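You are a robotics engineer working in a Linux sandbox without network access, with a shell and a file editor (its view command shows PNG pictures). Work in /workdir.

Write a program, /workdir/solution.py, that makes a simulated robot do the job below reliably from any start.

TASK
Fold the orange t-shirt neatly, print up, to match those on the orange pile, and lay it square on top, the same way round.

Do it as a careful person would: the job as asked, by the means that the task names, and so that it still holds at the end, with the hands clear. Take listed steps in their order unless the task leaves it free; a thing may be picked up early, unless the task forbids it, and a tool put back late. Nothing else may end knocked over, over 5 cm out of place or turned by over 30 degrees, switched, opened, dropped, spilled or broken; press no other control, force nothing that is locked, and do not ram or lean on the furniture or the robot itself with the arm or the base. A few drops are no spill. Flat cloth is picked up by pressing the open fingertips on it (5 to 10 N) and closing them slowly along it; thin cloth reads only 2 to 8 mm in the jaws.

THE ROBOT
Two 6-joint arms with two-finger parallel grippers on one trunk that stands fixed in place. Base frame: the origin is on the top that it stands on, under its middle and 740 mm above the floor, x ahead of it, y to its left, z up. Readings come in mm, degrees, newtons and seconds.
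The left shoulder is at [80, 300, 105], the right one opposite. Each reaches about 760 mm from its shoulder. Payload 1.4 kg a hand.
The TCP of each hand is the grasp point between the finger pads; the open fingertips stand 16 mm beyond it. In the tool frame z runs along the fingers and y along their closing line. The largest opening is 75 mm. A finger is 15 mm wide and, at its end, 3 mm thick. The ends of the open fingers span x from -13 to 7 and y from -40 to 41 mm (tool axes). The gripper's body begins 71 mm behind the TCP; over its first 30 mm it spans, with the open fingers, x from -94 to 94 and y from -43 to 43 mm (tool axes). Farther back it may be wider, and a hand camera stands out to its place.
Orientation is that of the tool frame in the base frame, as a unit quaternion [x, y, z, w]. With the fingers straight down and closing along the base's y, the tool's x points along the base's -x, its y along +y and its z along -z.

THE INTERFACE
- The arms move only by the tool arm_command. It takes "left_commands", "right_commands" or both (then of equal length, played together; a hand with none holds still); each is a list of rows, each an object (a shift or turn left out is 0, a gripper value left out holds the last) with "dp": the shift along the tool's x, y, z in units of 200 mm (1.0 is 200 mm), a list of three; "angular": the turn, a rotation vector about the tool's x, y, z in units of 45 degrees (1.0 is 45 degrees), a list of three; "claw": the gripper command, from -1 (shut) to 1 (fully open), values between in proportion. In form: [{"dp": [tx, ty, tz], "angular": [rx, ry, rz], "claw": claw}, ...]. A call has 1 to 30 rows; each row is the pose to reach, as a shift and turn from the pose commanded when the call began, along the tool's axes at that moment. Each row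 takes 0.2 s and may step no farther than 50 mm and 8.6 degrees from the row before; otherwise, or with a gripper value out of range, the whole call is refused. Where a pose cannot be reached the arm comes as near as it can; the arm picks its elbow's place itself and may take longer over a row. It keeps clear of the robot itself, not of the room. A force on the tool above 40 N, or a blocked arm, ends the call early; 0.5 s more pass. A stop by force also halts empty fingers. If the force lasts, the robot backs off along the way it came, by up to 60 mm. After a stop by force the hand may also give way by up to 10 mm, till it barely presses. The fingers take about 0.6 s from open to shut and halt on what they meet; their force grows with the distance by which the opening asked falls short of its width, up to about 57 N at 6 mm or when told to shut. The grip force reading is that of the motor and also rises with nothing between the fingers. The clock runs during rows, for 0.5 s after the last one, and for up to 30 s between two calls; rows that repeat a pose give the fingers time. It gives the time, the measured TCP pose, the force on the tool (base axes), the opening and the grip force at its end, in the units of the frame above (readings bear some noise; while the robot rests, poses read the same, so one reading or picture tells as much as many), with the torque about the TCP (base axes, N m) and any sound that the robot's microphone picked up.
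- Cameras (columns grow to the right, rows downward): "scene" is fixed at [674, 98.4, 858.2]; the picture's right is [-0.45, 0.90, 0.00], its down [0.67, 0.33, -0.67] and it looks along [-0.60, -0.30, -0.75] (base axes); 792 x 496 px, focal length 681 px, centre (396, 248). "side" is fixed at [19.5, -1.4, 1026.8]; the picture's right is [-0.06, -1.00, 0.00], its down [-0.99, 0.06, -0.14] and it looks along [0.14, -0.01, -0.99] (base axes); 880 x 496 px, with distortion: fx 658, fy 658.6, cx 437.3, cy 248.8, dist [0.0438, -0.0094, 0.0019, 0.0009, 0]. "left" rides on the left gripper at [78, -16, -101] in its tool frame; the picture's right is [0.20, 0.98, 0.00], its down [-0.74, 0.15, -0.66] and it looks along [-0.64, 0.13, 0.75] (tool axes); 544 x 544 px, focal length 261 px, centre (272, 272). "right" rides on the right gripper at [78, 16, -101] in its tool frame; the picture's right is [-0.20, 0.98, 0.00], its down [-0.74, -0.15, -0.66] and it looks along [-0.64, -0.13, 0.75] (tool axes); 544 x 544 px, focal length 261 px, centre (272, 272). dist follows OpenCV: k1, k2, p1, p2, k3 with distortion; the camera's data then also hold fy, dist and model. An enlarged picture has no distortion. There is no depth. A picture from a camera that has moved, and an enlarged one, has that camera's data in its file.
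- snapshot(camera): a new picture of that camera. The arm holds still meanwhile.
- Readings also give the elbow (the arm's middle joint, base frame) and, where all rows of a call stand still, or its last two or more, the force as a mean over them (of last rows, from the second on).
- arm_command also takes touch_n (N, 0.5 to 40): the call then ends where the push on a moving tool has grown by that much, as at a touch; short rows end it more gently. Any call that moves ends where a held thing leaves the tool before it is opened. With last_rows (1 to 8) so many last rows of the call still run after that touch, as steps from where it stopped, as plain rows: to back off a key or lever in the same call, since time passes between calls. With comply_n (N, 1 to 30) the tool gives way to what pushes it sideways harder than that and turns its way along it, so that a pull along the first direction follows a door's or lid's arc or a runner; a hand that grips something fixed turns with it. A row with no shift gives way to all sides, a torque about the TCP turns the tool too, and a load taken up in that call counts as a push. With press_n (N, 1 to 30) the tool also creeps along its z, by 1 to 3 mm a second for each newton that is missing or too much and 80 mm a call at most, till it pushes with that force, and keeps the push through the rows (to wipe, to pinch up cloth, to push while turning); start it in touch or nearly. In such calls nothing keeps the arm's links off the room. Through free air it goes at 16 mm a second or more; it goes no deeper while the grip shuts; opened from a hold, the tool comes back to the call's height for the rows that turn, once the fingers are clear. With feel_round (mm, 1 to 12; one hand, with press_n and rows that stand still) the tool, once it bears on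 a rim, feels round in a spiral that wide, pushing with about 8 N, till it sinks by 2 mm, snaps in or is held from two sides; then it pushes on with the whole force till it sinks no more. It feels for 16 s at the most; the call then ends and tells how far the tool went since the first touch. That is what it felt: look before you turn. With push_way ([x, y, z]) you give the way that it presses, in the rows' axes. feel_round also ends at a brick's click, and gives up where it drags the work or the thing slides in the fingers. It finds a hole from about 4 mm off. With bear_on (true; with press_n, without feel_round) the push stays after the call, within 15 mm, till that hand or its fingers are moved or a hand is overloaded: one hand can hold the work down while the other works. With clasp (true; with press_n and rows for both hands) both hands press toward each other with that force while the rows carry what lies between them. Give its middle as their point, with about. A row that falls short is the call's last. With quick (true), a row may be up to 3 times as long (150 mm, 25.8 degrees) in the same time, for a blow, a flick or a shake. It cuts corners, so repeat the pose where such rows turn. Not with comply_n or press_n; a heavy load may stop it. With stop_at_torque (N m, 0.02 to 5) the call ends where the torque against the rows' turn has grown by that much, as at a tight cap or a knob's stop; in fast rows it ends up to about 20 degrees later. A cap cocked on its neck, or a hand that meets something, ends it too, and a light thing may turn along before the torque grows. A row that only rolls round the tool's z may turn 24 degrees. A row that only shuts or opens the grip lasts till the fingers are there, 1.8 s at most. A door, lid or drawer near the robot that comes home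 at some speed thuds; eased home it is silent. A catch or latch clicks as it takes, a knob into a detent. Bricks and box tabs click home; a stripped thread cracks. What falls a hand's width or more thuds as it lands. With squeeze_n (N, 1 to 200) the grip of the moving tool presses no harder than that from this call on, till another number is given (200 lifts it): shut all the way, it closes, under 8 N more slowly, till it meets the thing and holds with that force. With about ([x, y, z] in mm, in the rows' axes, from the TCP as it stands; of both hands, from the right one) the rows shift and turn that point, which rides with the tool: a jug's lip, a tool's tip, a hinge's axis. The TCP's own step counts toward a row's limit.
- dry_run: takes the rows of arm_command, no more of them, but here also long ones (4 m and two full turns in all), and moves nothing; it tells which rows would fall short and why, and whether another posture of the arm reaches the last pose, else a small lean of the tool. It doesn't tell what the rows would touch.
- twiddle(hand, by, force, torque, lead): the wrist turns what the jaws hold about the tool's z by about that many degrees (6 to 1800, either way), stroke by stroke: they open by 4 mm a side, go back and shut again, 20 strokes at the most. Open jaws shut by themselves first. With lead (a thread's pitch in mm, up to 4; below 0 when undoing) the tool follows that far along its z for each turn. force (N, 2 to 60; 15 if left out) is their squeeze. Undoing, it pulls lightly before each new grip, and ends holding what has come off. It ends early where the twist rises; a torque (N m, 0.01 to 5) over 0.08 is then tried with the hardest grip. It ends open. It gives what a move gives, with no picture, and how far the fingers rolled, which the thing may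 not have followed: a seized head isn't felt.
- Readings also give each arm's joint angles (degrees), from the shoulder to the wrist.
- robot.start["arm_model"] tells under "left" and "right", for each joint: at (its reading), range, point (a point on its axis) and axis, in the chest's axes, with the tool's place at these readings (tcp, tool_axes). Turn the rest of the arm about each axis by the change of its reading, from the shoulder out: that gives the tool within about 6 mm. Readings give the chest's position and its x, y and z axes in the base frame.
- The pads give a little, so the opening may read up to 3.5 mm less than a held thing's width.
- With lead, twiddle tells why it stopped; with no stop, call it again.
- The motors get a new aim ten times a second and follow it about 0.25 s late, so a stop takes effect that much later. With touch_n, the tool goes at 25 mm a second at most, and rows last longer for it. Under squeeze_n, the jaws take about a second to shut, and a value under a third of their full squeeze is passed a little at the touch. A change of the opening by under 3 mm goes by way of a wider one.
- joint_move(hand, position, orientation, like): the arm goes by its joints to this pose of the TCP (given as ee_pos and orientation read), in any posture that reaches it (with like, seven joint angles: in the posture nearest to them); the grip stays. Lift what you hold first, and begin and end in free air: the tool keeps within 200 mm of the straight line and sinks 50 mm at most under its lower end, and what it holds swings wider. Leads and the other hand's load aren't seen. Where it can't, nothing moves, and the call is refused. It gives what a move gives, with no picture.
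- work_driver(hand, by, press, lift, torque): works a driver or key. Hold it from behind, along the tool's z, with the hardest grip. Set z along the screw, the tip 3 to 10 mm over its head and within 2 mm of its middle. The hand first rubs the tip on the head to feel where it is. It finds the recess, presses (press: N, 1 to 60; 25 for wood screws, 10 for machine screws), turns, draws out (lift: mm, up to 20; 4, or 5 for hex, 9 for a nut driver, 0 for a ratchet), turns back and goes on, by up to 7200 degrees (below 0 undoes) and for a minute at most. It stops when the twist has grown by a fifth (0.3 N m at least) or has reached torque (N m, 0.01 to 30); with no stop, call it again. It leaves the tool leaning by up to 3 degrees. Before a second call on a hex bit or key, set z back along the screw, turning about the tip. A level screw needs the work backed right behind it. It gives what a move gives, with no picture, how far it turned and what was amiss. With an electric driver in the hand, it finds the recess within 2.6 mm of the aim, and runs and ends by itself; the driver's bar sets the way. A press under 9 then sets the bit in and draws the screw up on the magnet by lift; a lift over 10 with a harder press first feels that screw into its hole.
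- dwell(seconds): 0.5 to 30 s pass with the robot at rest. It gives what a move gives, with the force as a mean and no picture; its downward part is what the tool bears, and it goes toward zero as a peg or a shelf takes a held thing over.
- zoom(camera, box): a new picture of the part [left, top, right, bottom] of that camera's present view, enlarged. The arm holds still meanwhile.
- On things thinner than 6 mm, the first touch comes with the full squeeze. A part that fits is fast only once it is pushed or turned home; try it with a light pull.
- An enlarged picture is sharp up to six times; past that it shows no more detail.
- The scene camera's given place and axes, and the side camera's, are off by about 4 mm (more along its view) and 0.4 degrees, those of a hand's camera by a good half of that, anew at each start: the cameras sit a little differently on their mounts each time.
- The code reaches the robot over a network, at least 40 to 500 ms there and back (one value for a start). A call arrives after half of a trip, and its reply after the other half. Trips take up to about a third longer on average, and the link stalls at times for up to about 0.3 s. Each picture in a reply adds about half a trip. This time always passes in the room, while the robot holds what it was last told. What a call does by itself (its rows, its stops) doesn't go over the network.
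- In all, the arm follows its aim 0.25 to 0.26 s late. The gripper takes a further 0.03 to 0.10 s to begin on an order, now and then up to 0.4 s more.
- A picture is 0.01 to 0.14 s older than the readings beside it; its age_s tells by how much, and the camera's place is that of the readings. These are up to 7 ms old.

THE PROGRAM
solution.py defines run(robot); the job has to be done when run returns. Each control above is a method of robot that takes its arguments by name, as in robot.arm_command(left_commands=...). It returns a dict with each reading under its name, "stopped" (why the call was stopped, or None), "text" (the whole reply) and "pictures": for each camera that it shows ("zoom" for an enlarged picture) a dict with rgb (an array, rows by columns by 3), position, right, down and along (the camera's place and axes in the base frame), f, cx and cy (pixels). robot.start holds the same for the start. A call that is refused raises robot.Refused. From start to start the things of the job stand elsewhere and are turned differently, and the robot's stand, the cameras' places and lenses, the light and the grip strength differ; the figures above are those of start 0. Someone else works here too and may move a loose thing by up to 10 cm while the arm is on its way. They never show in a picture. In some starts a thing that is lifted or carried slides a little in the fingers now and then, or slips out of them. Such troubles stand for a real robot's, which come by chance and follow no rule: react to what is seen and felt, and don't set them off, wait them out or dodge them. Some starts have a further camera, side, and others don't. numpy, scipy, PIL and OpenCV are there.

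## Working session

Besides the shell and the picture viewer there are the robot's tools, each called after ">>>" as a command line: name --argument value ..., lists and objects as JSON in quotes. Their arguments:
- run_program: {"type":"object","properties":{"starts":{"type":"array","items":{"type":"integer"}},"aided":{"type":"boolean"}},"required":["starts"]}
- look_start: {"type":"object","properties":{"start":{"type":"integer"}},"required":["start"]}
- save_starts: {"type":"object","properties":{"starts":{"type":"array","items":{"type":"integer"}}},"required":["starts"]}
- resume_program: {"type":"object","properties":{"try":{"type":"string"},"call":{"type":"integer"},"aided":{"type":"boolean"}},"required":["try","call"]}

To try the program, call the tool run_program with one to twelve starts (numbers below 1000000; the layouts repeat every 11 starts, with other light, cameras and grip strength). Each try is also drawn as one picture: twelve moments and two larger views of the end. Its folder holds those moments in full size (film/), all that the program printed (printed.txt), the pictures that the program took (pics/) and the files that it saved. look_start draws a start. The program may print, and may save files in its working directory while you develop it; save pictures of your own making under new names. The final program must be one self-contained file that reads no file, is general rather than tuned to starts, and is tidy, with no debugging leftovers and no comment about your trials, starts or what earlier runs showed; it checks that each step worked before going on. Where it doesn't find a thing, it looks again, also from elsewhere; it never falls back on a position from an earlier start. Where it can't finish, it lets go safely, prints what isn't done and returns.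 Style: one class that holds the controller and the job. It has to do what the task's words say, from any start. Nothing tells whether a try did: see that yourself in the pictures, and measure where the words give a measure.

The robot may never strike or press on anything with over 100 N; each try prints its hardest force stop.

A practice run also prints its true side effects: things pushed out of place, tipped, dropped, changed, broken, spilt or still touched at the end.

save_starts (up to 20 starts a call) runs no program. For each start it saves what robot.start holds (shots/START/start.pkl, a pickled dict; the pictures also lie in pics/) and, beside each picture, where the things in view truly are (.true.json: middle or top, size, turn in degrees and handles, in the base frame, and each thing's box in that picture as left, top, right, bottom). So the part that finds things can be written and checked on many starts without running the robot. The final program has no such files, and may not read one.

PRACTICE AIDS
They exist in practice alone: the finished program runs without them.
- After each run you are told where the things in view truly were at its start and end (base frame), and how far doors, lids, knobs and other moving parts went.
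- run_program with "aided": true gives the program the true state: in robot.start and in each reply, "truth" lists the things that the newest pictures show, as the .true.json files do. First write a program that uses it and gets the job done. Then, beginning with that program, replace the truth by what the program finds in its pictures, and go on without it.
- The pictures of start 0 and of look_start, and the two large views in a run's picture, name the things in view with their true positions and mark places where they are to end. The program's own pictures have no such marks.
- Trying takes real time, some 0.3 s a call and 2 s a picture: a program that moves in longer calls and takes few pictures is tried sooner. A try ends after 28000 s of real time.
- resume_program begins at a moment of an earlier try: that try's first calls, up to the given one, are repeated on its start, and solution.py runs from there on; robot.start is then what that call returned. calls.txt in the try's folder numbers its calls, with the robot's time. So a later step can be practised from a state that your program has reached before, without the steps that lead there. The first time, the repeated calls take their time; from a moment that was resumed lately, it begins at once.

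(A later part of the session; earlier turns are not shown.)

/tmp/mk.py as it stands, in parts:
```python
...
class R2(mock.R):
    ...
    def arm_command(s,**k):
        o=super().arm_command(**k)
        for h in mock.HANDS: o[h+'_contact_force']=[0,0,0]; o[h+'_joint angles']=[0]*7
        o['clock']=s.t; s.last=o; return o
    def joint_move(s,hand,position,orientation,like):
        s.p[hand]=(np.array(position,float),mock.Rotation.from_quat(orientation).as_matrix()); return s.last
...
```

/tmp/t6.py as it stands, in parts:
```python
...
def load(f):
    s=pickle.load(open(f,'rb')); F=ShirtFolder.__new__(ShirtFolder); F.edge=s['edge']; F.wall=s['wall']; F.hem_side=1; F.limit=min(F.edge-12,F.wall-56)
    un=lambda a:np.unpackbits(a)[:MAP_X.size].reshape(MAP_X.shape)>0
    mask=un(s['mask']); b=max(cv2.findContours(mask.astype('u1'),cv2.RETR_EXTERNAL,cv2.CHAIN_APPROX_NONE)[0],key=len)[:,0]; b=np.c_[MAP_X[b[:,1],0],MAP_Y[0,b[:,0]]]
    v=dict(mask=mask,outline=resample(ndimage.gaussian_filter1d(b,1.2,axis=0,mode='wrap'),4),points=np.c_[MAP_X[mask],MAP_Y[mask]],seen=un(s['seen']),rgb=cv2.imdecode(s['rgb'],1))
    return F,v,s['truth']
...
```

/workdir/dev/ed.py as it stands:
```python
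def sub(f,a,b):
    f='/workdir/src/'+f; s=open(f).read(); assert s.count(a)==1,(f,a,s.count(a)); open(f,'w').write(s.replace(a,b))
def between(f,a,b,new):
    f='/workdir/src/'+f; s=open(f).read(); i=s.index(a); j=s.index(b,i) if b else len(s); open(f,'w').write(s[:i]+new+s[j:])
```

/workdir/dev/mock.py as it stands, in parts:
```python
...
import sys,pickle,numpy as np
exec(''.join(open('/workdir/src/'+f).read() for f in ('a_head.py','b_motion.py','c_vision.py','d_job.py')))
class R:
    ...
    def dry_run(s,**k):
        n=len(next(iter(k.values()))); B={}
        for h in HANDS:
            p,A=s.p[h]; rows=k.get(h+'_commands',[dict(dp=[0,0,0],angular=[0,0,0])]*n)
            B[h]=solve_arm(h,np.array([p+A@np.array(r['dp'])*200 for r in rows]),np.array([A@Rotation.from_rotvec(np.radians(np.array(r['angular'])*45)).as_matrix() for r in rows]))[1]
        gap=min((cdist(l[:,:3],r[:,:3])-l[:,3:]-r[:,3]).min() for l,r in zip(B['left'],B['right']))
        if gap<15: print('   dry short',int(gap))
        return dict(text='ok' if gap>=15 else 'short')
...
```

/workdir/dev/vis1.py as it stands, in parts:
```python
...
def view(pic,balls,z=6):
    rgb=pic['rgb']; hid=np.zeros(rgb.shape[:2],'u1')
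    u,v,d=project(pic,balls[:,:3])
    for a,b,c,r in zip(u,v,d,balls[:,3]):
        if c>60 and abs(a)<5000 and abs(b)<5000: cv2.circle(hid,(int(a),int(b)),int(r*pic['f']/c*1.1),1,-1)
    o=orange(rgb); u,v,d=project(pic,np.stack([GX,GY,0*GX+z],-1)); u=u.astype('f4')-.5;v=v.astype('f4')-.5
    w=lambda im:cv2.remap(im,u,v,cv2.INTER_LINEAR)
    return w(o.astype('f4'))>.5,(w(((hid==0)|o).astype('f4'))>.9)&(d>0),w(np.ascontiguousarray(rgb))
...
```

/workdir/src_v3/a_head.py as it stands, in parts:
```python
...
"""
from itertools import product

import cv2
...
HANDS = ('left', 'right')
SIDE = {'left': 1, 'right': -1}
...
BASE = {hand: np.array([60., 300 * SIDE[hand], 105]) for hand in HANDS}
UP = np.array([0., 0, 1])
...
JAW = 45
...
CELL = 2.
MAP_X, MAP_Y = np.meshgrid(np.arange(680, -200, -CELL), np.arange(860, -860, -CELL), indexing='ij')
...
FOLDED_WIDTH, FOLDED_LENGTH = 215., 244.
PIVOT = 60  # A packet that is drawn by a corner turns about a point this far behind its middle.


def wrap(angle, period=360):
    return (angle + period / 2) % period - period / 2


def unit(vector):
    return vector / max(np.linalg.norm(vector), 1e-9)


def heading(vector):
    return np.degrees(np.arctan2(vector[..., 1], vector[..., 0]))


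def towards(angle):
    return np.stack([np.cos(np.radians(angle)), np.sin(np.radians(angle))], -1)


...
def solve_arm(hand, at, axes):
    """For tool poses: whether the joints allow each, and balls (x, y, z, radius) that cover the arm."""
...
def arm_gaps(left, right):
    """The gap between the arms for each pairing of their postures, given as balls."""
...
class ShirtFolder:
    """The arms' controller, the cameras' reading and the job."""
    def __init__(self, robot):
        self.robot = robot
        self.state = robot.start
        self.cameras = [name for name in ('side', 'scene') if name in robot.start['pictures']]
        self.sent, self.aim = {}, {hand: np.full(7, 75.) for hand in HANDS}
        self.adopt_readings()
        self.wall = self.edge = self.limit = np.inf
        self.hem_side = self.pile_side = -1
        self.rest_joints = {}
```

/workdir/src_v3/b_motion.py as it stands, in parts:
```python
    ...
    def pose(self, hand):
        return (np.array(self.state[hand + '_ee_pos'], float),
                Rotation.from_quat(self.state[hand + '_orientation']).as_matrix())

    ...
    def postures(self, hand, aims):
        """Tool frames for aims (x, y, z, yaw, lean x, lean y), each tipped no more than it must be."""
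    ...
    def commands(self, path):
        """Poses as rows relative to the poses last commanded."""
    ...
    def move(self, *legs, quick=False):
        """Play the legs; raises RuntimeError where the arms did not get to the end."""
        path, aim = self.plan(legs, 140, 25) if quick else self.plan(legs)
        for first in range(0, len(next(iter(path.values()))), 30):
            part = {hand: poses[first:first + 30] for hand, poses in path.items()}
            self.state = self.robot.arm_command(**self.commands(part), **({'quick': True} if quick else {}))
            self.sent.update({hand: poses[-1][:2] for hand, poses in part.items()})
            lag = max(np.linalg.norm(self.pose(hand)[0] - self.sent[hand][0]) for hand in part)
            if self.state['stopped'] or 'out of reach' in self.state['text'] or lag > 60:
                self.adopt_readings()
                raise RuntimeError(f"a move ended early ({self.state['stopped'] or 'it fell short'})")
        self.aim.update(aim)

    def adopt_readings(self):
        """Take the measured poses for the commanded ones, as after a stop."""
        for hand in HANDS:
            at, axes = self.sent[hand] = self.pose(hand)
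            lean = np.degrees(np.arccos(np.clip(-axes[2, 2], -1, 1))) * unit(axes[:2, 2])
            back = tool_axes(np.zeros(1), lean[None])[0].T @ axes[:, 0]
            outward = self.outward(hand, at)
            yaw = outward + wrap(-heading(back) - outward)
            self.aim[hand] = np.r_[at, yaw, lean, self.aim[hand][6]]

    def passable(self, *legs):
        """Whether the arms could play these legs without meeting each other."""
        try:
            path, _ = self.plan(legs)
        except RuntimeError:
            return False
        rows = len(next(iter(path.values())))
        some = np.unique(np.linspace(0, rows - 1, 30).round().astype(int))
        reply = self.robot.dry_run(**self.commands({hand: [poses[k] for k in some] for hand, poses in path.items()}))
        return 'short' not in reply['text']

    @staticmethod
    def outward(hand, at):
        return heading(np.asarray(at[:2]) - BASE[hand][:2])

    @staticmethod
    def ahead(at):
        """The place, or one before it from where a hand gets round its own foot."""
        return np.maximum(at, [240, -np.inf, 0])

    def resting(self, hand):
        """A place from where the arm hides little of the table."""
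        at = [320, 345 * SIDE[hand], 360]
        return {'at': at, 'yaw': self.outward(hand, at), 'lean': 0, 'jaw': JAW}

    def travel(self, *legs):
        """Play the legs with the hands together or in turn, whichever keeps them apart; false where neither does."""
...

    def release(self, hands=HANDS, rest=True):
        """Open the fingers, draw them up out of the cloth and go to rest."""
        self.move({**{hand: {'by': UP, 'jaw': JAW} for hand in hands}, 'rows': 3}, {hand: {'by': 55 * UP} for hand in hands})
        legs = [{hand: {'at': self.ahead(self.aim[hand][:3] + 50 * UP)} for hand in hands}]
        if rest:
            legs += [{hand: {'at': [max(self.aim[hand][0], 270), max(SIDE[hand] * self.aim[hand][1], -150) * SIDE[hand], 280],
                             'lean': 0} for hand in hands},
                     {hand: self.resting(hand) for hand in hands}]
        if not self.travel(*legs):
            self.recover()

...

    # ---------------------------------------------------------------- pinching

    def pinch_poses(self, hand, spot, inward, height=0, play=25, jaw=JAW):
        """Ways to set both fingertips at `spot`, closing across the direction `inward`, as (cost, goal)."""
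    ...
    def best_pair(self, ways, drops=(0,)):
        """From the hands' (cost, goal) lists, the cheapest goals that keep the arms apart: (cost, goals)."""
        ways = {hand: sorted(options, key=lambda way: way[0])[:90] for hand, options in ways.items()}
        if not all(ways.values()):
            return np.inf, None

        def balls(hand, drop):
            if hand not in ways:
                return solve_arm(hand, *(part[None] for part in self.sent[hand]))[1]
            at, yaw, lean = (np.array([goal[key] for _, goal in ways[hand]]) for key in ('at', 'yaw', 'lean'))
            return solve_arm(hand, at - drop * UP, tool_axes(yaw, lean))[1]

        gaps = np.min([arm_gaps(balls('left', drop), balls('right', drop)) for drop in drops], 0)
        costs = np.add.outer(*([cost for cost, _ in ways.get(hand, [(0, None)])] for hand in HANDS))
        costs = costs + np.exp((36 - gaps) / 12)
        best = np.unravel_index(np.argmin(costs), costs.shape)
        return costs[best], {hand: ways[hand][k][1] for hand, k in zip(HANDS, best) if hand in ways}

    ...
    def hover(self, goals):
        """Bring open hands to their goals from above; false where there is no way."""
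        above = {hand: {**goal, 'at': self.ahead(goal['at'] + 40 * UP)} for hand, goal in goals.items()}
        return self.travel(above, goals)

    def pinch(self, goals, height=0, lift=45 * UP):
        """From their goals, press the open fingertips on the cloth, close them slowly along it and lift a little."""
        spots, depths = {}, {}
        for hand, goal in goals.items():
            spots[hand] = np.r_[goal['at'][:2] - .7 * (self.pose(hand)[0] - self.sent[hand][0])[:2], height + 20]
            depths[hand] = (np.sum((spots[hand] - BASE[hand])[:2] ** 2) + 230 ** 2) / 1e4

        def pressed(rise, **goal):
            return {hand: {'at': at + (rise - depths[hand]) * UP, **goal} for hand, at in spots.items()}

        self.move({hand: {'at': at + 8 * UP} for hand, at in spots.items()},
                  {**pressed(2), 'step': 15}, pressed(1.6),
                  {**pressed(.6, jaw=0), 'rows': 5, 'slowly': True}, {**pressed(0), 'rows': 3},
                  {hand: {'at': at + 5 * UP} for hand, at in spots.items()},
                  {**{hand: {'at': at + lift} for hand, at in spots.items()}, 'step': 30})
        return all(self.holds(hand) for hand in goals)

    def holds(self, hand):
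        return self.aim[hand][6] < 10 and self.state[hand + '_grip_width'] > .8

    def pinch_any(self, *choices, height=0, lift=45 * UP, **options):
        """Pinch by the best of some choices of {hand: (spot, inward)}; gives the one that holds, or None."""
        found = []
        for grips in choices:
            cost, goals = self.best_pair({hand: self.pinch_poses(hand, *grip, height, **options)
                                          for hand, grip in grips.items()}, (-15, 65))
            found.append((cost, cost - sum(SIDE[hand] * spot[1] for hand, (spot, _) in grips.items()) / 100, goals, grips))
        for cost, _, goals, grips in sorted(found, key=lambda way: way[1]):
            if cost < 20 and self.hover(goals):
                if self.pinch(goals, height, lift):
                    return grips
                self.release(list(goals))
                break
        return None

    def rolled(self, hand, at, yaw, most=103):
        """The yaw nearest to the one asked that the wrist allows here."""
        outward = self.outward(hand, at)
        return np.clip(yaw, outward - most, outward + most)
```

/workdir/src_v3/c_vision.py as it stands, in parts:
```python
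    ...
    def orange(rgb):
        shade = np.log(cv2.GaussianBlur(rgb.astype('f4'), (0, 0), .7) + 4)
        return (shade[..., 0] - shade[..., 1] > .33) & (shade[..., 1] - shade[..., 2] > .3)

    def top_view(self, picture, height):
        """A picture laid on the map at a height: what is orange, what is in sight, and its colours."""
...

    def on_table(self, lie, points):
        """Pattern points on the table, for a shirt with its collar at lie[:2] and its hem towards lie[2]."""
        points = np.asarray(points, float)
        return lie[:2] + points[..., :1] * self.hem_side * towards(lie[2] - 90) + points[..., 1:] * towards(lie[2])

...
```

```bash
cd /workdir; cat > /tmp/e1.py <<'E'
exec(open('/workdir/dev/ed.py').read())
sub('a_head.py',"""PIVOT = 60  # A packet that is drawn by a corner turns about a point this far behind its middle.
""","""PILE_TOP, PACKET_TOP = 41., 72.
""")
sub('a_head.py',"""        self.rest_joints = {}
""","""        self.rest_joints = {}
        self.home = self.pile = None
""")
sub('a_head.py',"""    def adopt_readings(self):
        \"\"\"Take the measured poses for the commanded ones, as after a stop.\"\"\"
        for hand in HANDS:""","""    def adopt_readings(self, hands=HANDS):
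        \"\"\"Take the measured poses for the commanded ones, as after a stop.\"\"\"
        for hand in hands:""") if 0 else None
sub('b_motion.py',"""    def adopt_readings(self):
        \"\"\"Take the measured poses for the commanded ones, as after a stop.\"\"\"
        for hand in HANDS:""","""    def lag(self, hand):
        \"\"\"How far the soft arm has stayed behind its command.\"\"\"
        return self.sent[hand][0] - self.pose(hand)[0]

    def adopt_readings(self, hands=HANDS):
        \"\"\"Take the measured poses for the commanded ones, as after a stop.\"\"\"
        for hand in hands:""")
sub('b_motion.py',"""            lag = max(np.linalg.norm(self.pose(hand)[0] - self.sent[hand][0]) for hand in part)
            if self.state['stopped'] or 'out of reach' in self.state['text'] or lag > 60:
                self.adopt_readings()
""","""            lag = max(np.linalg.norm(self.lag(hand)) for hand in part)
            if self.state['stopped'] or 'out of reach' in self.state['text'] or lag > 60:
                self.adopt_readings(part)
""")
between('b_motion.py',"        rows = len(next(iter(path.values())))\n","    @staticmethod\n    def outward","""        rows = len(next(iter(path.values())))
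        some = np.unique(np.linspace(0, rows - 1, 30).round().astype(int))
        path = {hand: [poses[k] for k in some] for hand, poses in path.items()}
        poses = ([self.sent[hand]] + path.get(hand, [self.sent[hand]] * len(some)) for hand in HANDS)
        gaps = np.diag(arm_gaps(*(solve_arm(hand, *(np.array([pose[k] for pose in rows]) for k in (0, 1)))[1]
                                  for hand, rows in zip(HANDS, poses))))
        return (gaps.min() > min(gaps[0], gaps[-1], 45) - 12
                and 'short' not in self.robot.dry_run(**self.commands(path))['text'])

""")
between('b_motion.py',"    def release(self","    # ---------------------------------------------------------------- pinching",'''    def release(self, hands=HANDS, rest=True, jaw=JAW):
        """Open the fingers, draw them up out of the cloth and go to rest."""
        self.move({**{hand: {'by': UP, 'jaw': jaw} for hand in hands}, 'rows': 3}, {hand: {'by': 55 * UP} for hand in hands})
        legs = [{hand: {'at': self.ahead(self.aim[hand][:3] + 50 * UP)} for hand in hands}]
        if rest:
            legs += [{hand: {'at': [max(self.aim[hand][0], 270), max(SIDE[hand] * self.aim[hand][1], 130) * SIDE[hand], 280],
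                             'lean': 0} for hand in hands},
                     {hand: self.resting(hand) for hand in hands}]
        if not self.travel(*legs):
            self.recover()

    def recover(self):
        """Set down what is held, open both hands and bring them to rest by their joints."""
        def attempt(*legs):
            with suppress(RuntimeError, self.robot.Refused):
                self.move(*legs)

        holding = [hand for hand in HANDS if self.holds(hand) and self.aim[hand][2] > 150]
        if holding:
            attempt(*({hand: {'at': [320, 120 * SIDE[hand], z], 'yaw': -35 * SIDE[hand], 'lean': 0} for hand in holding}
                      for z in (max(self.aim[hand][2] for hand in holding), 130)))
        waiting = sorted(HANDS, key=lambda hand: -SIDE[hand] * self.aim[hand][1])
        for back in (0, 50, 100):
            for hand in waiting:
                self.aim[hand][6] = JAW
                self.state = self.robot.arm_command(**self.commands({hand: [(*self.sent[hand], JAW)] * 3}))
                aside = back * np.r_[unit(np.array(self.resting(hand)['at'][:2]) - self.aim[hand][:2]), 0]
                attempt({hand: {'by': aside + max(200 - self.aim[hand][2], 0) * UP}})
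            waiting = [hand for hand in waiting if not self.swing_home(hand)]
        if waiting:
            raise RuntimeError('an arm is stuck')

    def swing_home(self, hand):
        """Bring a hand to rest by its joints; false where it did not get there."""
        rest = self.resting(hand)
        aim = np.r_[rest['at'], rest['yaw'], 0, 0, JAW]
        axes = self.postures(hand, aim[None])[0]
        try:
            self.state = self.robot.joint_move(hand=hand, position=rest['at'], like=self.rest_joints[hand],
                                               orientation=Rotation.from_matrix(axes).as_quat().tolist())
        except self.robot.Refused:
            return False
        self.aim[hand], self.sent[hand] = aim, (aim[:3], axes)
        if np.linalg.norm(self.lag(hand)) > 30:
            self.adopt_readings([hand])
            return False
        return True

''')
sub('a_head.py',"from itertools import product\n","from contextlib import suppress\nfrom itertools import product\n")
sub('b_motion.py',"np.exp((36 - gaps) / 12)","np.exp((48 - gaps) / 12)")
between('b_motion.py',"    def pinch(self, goals","    def holds(self",'''    def pinch(self, goals, height=0):
        """From their goals, press the open fingertips on the cloth, close them slowly along it and lift a little."""
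        spots, depths = {}, {}
        for hand, goal in goals.items():
            spots[hand] = np.r_[goal['at'][:2] + .7 * self.lag(hand)[:2], height + 20]
            depths[hand] = (np.sum((spots[hand] - BASE[hand])[:2] ** 2) + 230 ** 2) / 1e4

        def pressed(rise, **goal):
            return {hand: {'at': at + (rise - depths[hand]) * UP, **goal} for hand, at in spots.items()}

        lifting = ({**pressed(0, jaw=0), 'rows': 3}, {hand: {'at': at + 5 * UP} for hand, at in spots.items()},
                   {**{hand: {'at': at + 45 * UP} for hand, at in spots.items()}, 'step': 30})
        try:
            self.move({hand: {'at': at + 8 * UP} for hand, at in spots.items()}, {**pressed(2), 'step': 15}, pressed(1.6),
                      {**pressed(.6, jaw=0), 'rows': 5, 'slowly': True}, *lifting)
        except RuntimeError:
            if 'held thing' not in (self.state['stopped'] or ''):
                raise
            self.move(*lifting)

''')
between('b_motion.py',"    def pinch_any(self","    def rolled(self",'''    def pinch_any(self, *choices, height=0, through=False, **options):
        """Pinch by the best of some choices of {hand: (spot, inward)}; gives the one that holds, or None.

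        With `through`, a hand that got the upper layer alone pinches again.
        """
        found = []
        for grips in choices:
            cost, goals = self.best_pair({hand: self.pinch_poses(hand, *grip, height, **options)
                                          for hand, grip in grips.items()}, (-15, 65))
            found.append((cost, cost - sum(SIDE[hand] * spot[1] for hand, (spot, _) in grips.items()) / 100, goals, grips))
        for cost, _, goals, grips in sorted(found, key=lambda way: way[1]):
            if cost < 30 and self.hover(goals):
                self.pinch(goals, height)
                for wider in (10, 20, 30) if through else ():
                    thin = {hand: goal for hand, goal in goals.items() if self.state[hand + '_grip_width'] < 2.65}
                    if thin:
                        self.move({hand: {'by': -35 * UP} for hand in thin},
                                  {**{hand: {'jaw': JAW + wider} for hand in thin}, 'rows': 3},
                                  {hand: {'at': goal['at']} for hand, goal in thin.items()})
                        self.pinch(thin, height)
                if all(map(self.holds, goals)):
                    return grips
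                self.release(list(goals))
                break
        return None

''')
sub('c_vision.py',"shade[..., 1] > .33)","shade[..., 1] > .4)")
E
python3 /tmp/e1.py; cat > /tmp/t27.py <<'E'
exec(open('/tmp/t6.py').read().split("if __name__")[0])
import json
for s in range(40):
    st=pickle.load(open(f'/workdir/shots/{s}/start.pkl','rb')); o=[]
    for c in ('scene','side'):
        if c in st['pictures']:
            sh=np.log(cv2.GaussianBlur(st['pictures'][c]['rgb'].astype('f4'),(0,0),.7)+4); T=[t for t in json.load(open(f'/workdir/shots/{s}/pics/000_{c}.true.json'))['things'] if t['name']=='orange t-shirt']
            if not T: continue
            l,t,r,b=T[0]['box']; x=sh[max(t,0):b,max(l,0):r]; rg=(x[...,0]-x[...,1]); m=ndimage.binary_erosion((rg>.25),iterations=2)
            if m.sum()>50: o.append(np.percentile(rg[m],[3,50]).round(2))
    print(s,*o,end=' | ')
E
python3 /tmp/t27.py
```

```text
0 [0.51 0.59] [0.51 0.59] | 1 [0.52 0.61] [0.51 0.59] | 2 [0.47 0.56] [0.5  0.57] | 3 [0.47 0.56] [0.49 0.57] | 4 [0.43 0.51] [0.49 0.56] | 5 [0.48 0.56] [0.5  0.56] | 6 [0.52 0.62] [0.48 0.55] | 7 [0.47 0.57] [0.5  0.57] | 8 [0.47 0.55] [0.51 0.59] | 9 [0.5  0.59] [0.5  0.56] | 10 [0.54 0.64] [0.55 0.63] | 11 [0.47 0.57] [0.51 0.58] | 12 [0.49 0.57] [0.51 0.59] | 13 [0.5  0.59] [0.49 0.56] | 14 [0.5 0.6] [0.47 0.54] | 15 [0.47 0.55] [0.5  0.58] | 16 [0.47 0.57] [0.51 0.59] | 17 [0.52 0.61] [0.49 0.57] | 18 [0.44 0.54] [0.49 0.56] | 19 [0.5 0.6] [0.49 0.57] | 20 [0.46 0.55] [0.53 0.61] | 21 [0.54 0.63] [0.52 0.59] | 22 [0.5 0.6] [0.5  0.57] | 23 [0.53 0.62] [0.52 0.6 ] | 24 [0.48 0.57] [0.43 0.51] | 25 [0.46 0.54] [0.41 0.47] | 26 [0.5  0.61] [0.48 0.55] | 27 [0.51 0.61] [0.58 0.66] | 28 [0.48 0.57] [0.51 0.58] | 29 [0.47 0.56] [0.47 0.54] | 30 [0.48 0.58] [0.49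 0.55] | 31 [0.49 0.58] [0.47 0.55] | 32 [0.5 0.6] [0.5  0.57] | 33 [0.51 0.6 ] [0.49 0.56] | 34 [0.51 0.59] [0.52 0.62] | 35 [0.5  0.61] [0.53 0.61] | 36 [0.51 0.61] [0.48 0.55] | 37 [0.49 0.57] [0.48 0.56] | 38 [0.5  0.59] [0.48 0.54] | 39 [0.46 0.55] [0.5  0.58] | 
```

```bash
cd /workdir; ls shots/*/pics/000_side.png | wc -l; ls shots | wc -l; cat > /tmp/e2.py <<'E'
exec(open('/workdir/dev/ed.py').read())
sub('c_vision.py',"shade[..., 1] > .4)","shade[..., 1] > .33)")
between('c_vision.py',"    @staticmethod\n    def find_flask","    def on_table",'''    @staticmethod
    def blue(rgb):
        red, green, blue = np.moveaxis(rgb.astype(float), -1, 0)
        return (blue > 1.15 * red) & (blue > 1.08 * green)

    def find_flask(self, view):
        """The middle of the blue in the print, or None where the print does not show."""
        found = view['print'] & self.blue(view['rgb'])
        return np.array([MAP_X[found].mean(), MAP_Y[found].mean()]) if found.sum() > 100 else None

    def read_print(self, picture, near, top):
        """The print on a folded shirt, the nearest to a place: the middle of its blue, and the cloth around; or None."""
        cloth, _, rgb = self.top_view(picture, top)
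        labels, count = ndimage.label(self.blue(rgb))
        found = []
        for label in 1 + np.flatnonzero(np.bincount(labels.ravel())[1:] > 300 / CELL ** 2):
            flask = np.array([MAP_X[labels == label].mean(), MAP_Y[labels == label].mean()])
            around = np.hypot(MAP_X - flask[0], MAP_Y - flask[1]) < 65
            if cloth[around].mean() > .3:
                found.append((np.linalg.norm(flask - near), flask, around))
        if not found or min(one[0] for one in found) > 260:
            return None
        _, flask, around = min(found, key=lambda one: one[0])
        redness = np.log(rgb[..., 0] + 4.) - np.log(rgb[..., 1] + 4.)
        cloth &= redness > .68 * np.median(redness[around & cloth])
        labels, _ = ndimage.label(ndimage.binary_opening(ndimage.binary_fill_holes(
            ndimage.binary_closing(cloth, iterations=3)), iterations=2))
        mask = labels == 1 + np.argmax(np.bincount(labels[around], minlength=2)[1:])
        return flask, np.c_[MAP_X[mask], MAP_Y[mask]]

    def read_pile(self, picture, near, top):
        """A folded shirt in a picture from above: its pose (x, y, heading of the collar), print and points; or None."""
        found = self.read_print(picture, near, top)
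        if not found or not 30000 < len(found[1]) * CELL ** 2 < 75000:
            return None
        flask, points = found
        middle, _, angle = cv2.minAreaRect(points.astype('f4'))
        collar = heading(middle - flask)
        collar += wrap(angle - collar, 90)
        return np.r_[flask + FLASK * towards(collar), collar], flask, points

''')
sub('a_head.py',"PILE_TOP, PACKET_TOP = 41., 72.\n","FLASK = 73.  # From the blue of the print to the middle of a folded shirt.\nPILE_TOP, PACKET_TOP = 41., 72.\n")
E
python3 /tmp/e2.py; cat > /tmp/t26.py <<'E'
exec(open('/tmp/t6.py').read().split("if __name__")[0])
np.set_printoptions(precision=1,suppress=True,legacy='1.25',linewidth=200)
F=ShirtFolder.__new__(ShirtFolder); import time
for f in sorted(glob.glob('/workdir/runs/01[13]_start*/h_before.pkl')):
    d=pickle.load(open(f,'rb')); p=d['p']; T=d['pile']; pose=np.r_[T['centre'][:2],T['yaw']+90]
    F.pose=lambda h:d['pose'] if SIDE[h]*pose[1]>0 else (np.array([320,345*SIDE[h],360.]),np.diag([-1.,1,-1]))
    t=time.time(); o=F.read_pile(p,pose[:2],41)
    if o: loc=(o[2]-o[0][:2])@towards(o[0][2]+np.array([0,90])).T; print(f[14:26],o[0][:2]-pose[:2],wrap(o[0][2]-pose[2]).round(1),len(o[2])*4,np.percentile(loc,[.5,99.5],axis=0).T.ravel(),round(time.time()-t,2))
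    else: print(f,o)
E
python3 /tmp/t26.py
```

```text
40
40
011_start0/h [-12.8  -0.5] 1.1 42316 [-109.2  109.5 -103.8   96.1] 0.08
011_start1/h [ 4.8 16.4] 2.5 42540 [-110.4  107.4 -104.6   93.9] 0.06
011_start10/ [-10.8 -26.6] 0.7 44040 [-113.2  110.9 -111.5   93. ] 0.05
011_start11/ [-8.9  0.5] 2.1 41900 [-109.3  109.4 -105.    93.2] 0.05
011_start2/h [15.  12.5] 0.0 41228 [-109.   106.  -104.8   91.2] 0.05
011_start3/h [  6.1 -13.7] -0.5 44448 [-112.   112.9 -111.7   91.5] 0.05
011_start4/h [ -4.9 -14.2] 1.6 42580 [-108.3  111.3 -101.4   96.1] 0.05
011_start5/h [7.8 8.6] -0.3 41200 [-109.2  106.2 -104.8   92.6] 0.05
011_start6/h [-21.4 -16.1] 1.8 41248 [-112.7  105.1 -107.6   90.6] 0.05
011_start7/h [-19.8 -27.3] -0.7 40508 [-113.4  111.3 -112.4   92.6] 0.05
011_start8/h [-17.8  -1.1] 3.7 35860 [-111.7  102.5 -104.5   89.9] 0.05
011_start9/h [27.8 11.3] 0.6 43764 [-110.3  111.1 -106.3   95.4] 0.05
013_start11/ [-9.7  0.8] 1.1 41848 [-108.9  108.6 -104.3   94.4] 0.05
013_start12/ [ 5.6 18.4] 2.0 41132 [-108.7  104.6 -102.3   93.5] 0.05
013_start13/ [15.5 13. ] 0.3 41940 [-109.8  107.3 -104.9   92.4] 0.05
013_start14/ [  7.8 -13.3] -0.3 45620 [-112.7  115.1 -113.    92.9] 0.05
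013_start15/ [ -3.3 -14.8] 1.2 43356 [-108.4  112.5 -101.9   97.8] 0.05
013_start16/ [ 8.6 13.9] -0.6 42804 [-110.1  108.  -104.    97.1] 0.05
013_start17/ [-20.2 -17.4] 2.4 41528 [-113.   106.  -109.1   90.2] 0.05
013_start18/ [-24.3 -29.5] -0.6 40384 [-112.9  107.9 -110.8   96.4] 0.05
013_start19/ [-18.4   3. ] 3.6 39148 [-111.8  101.5 -104.3   88.8] 0.05
013_start20/ [26.8 12.7] 1.6 42380 [-111.8  108.3 -107.2   91.4] 0.05
013_start21/ [ -3.9 -30.2] -1.8 48796 [-111.7  121.  -110.8  104.1] 0.05
013_start22/ [-10.5  -3. ] 1.1 42280 [-109.2  109.9 -104.5   95. ] 0.05
```

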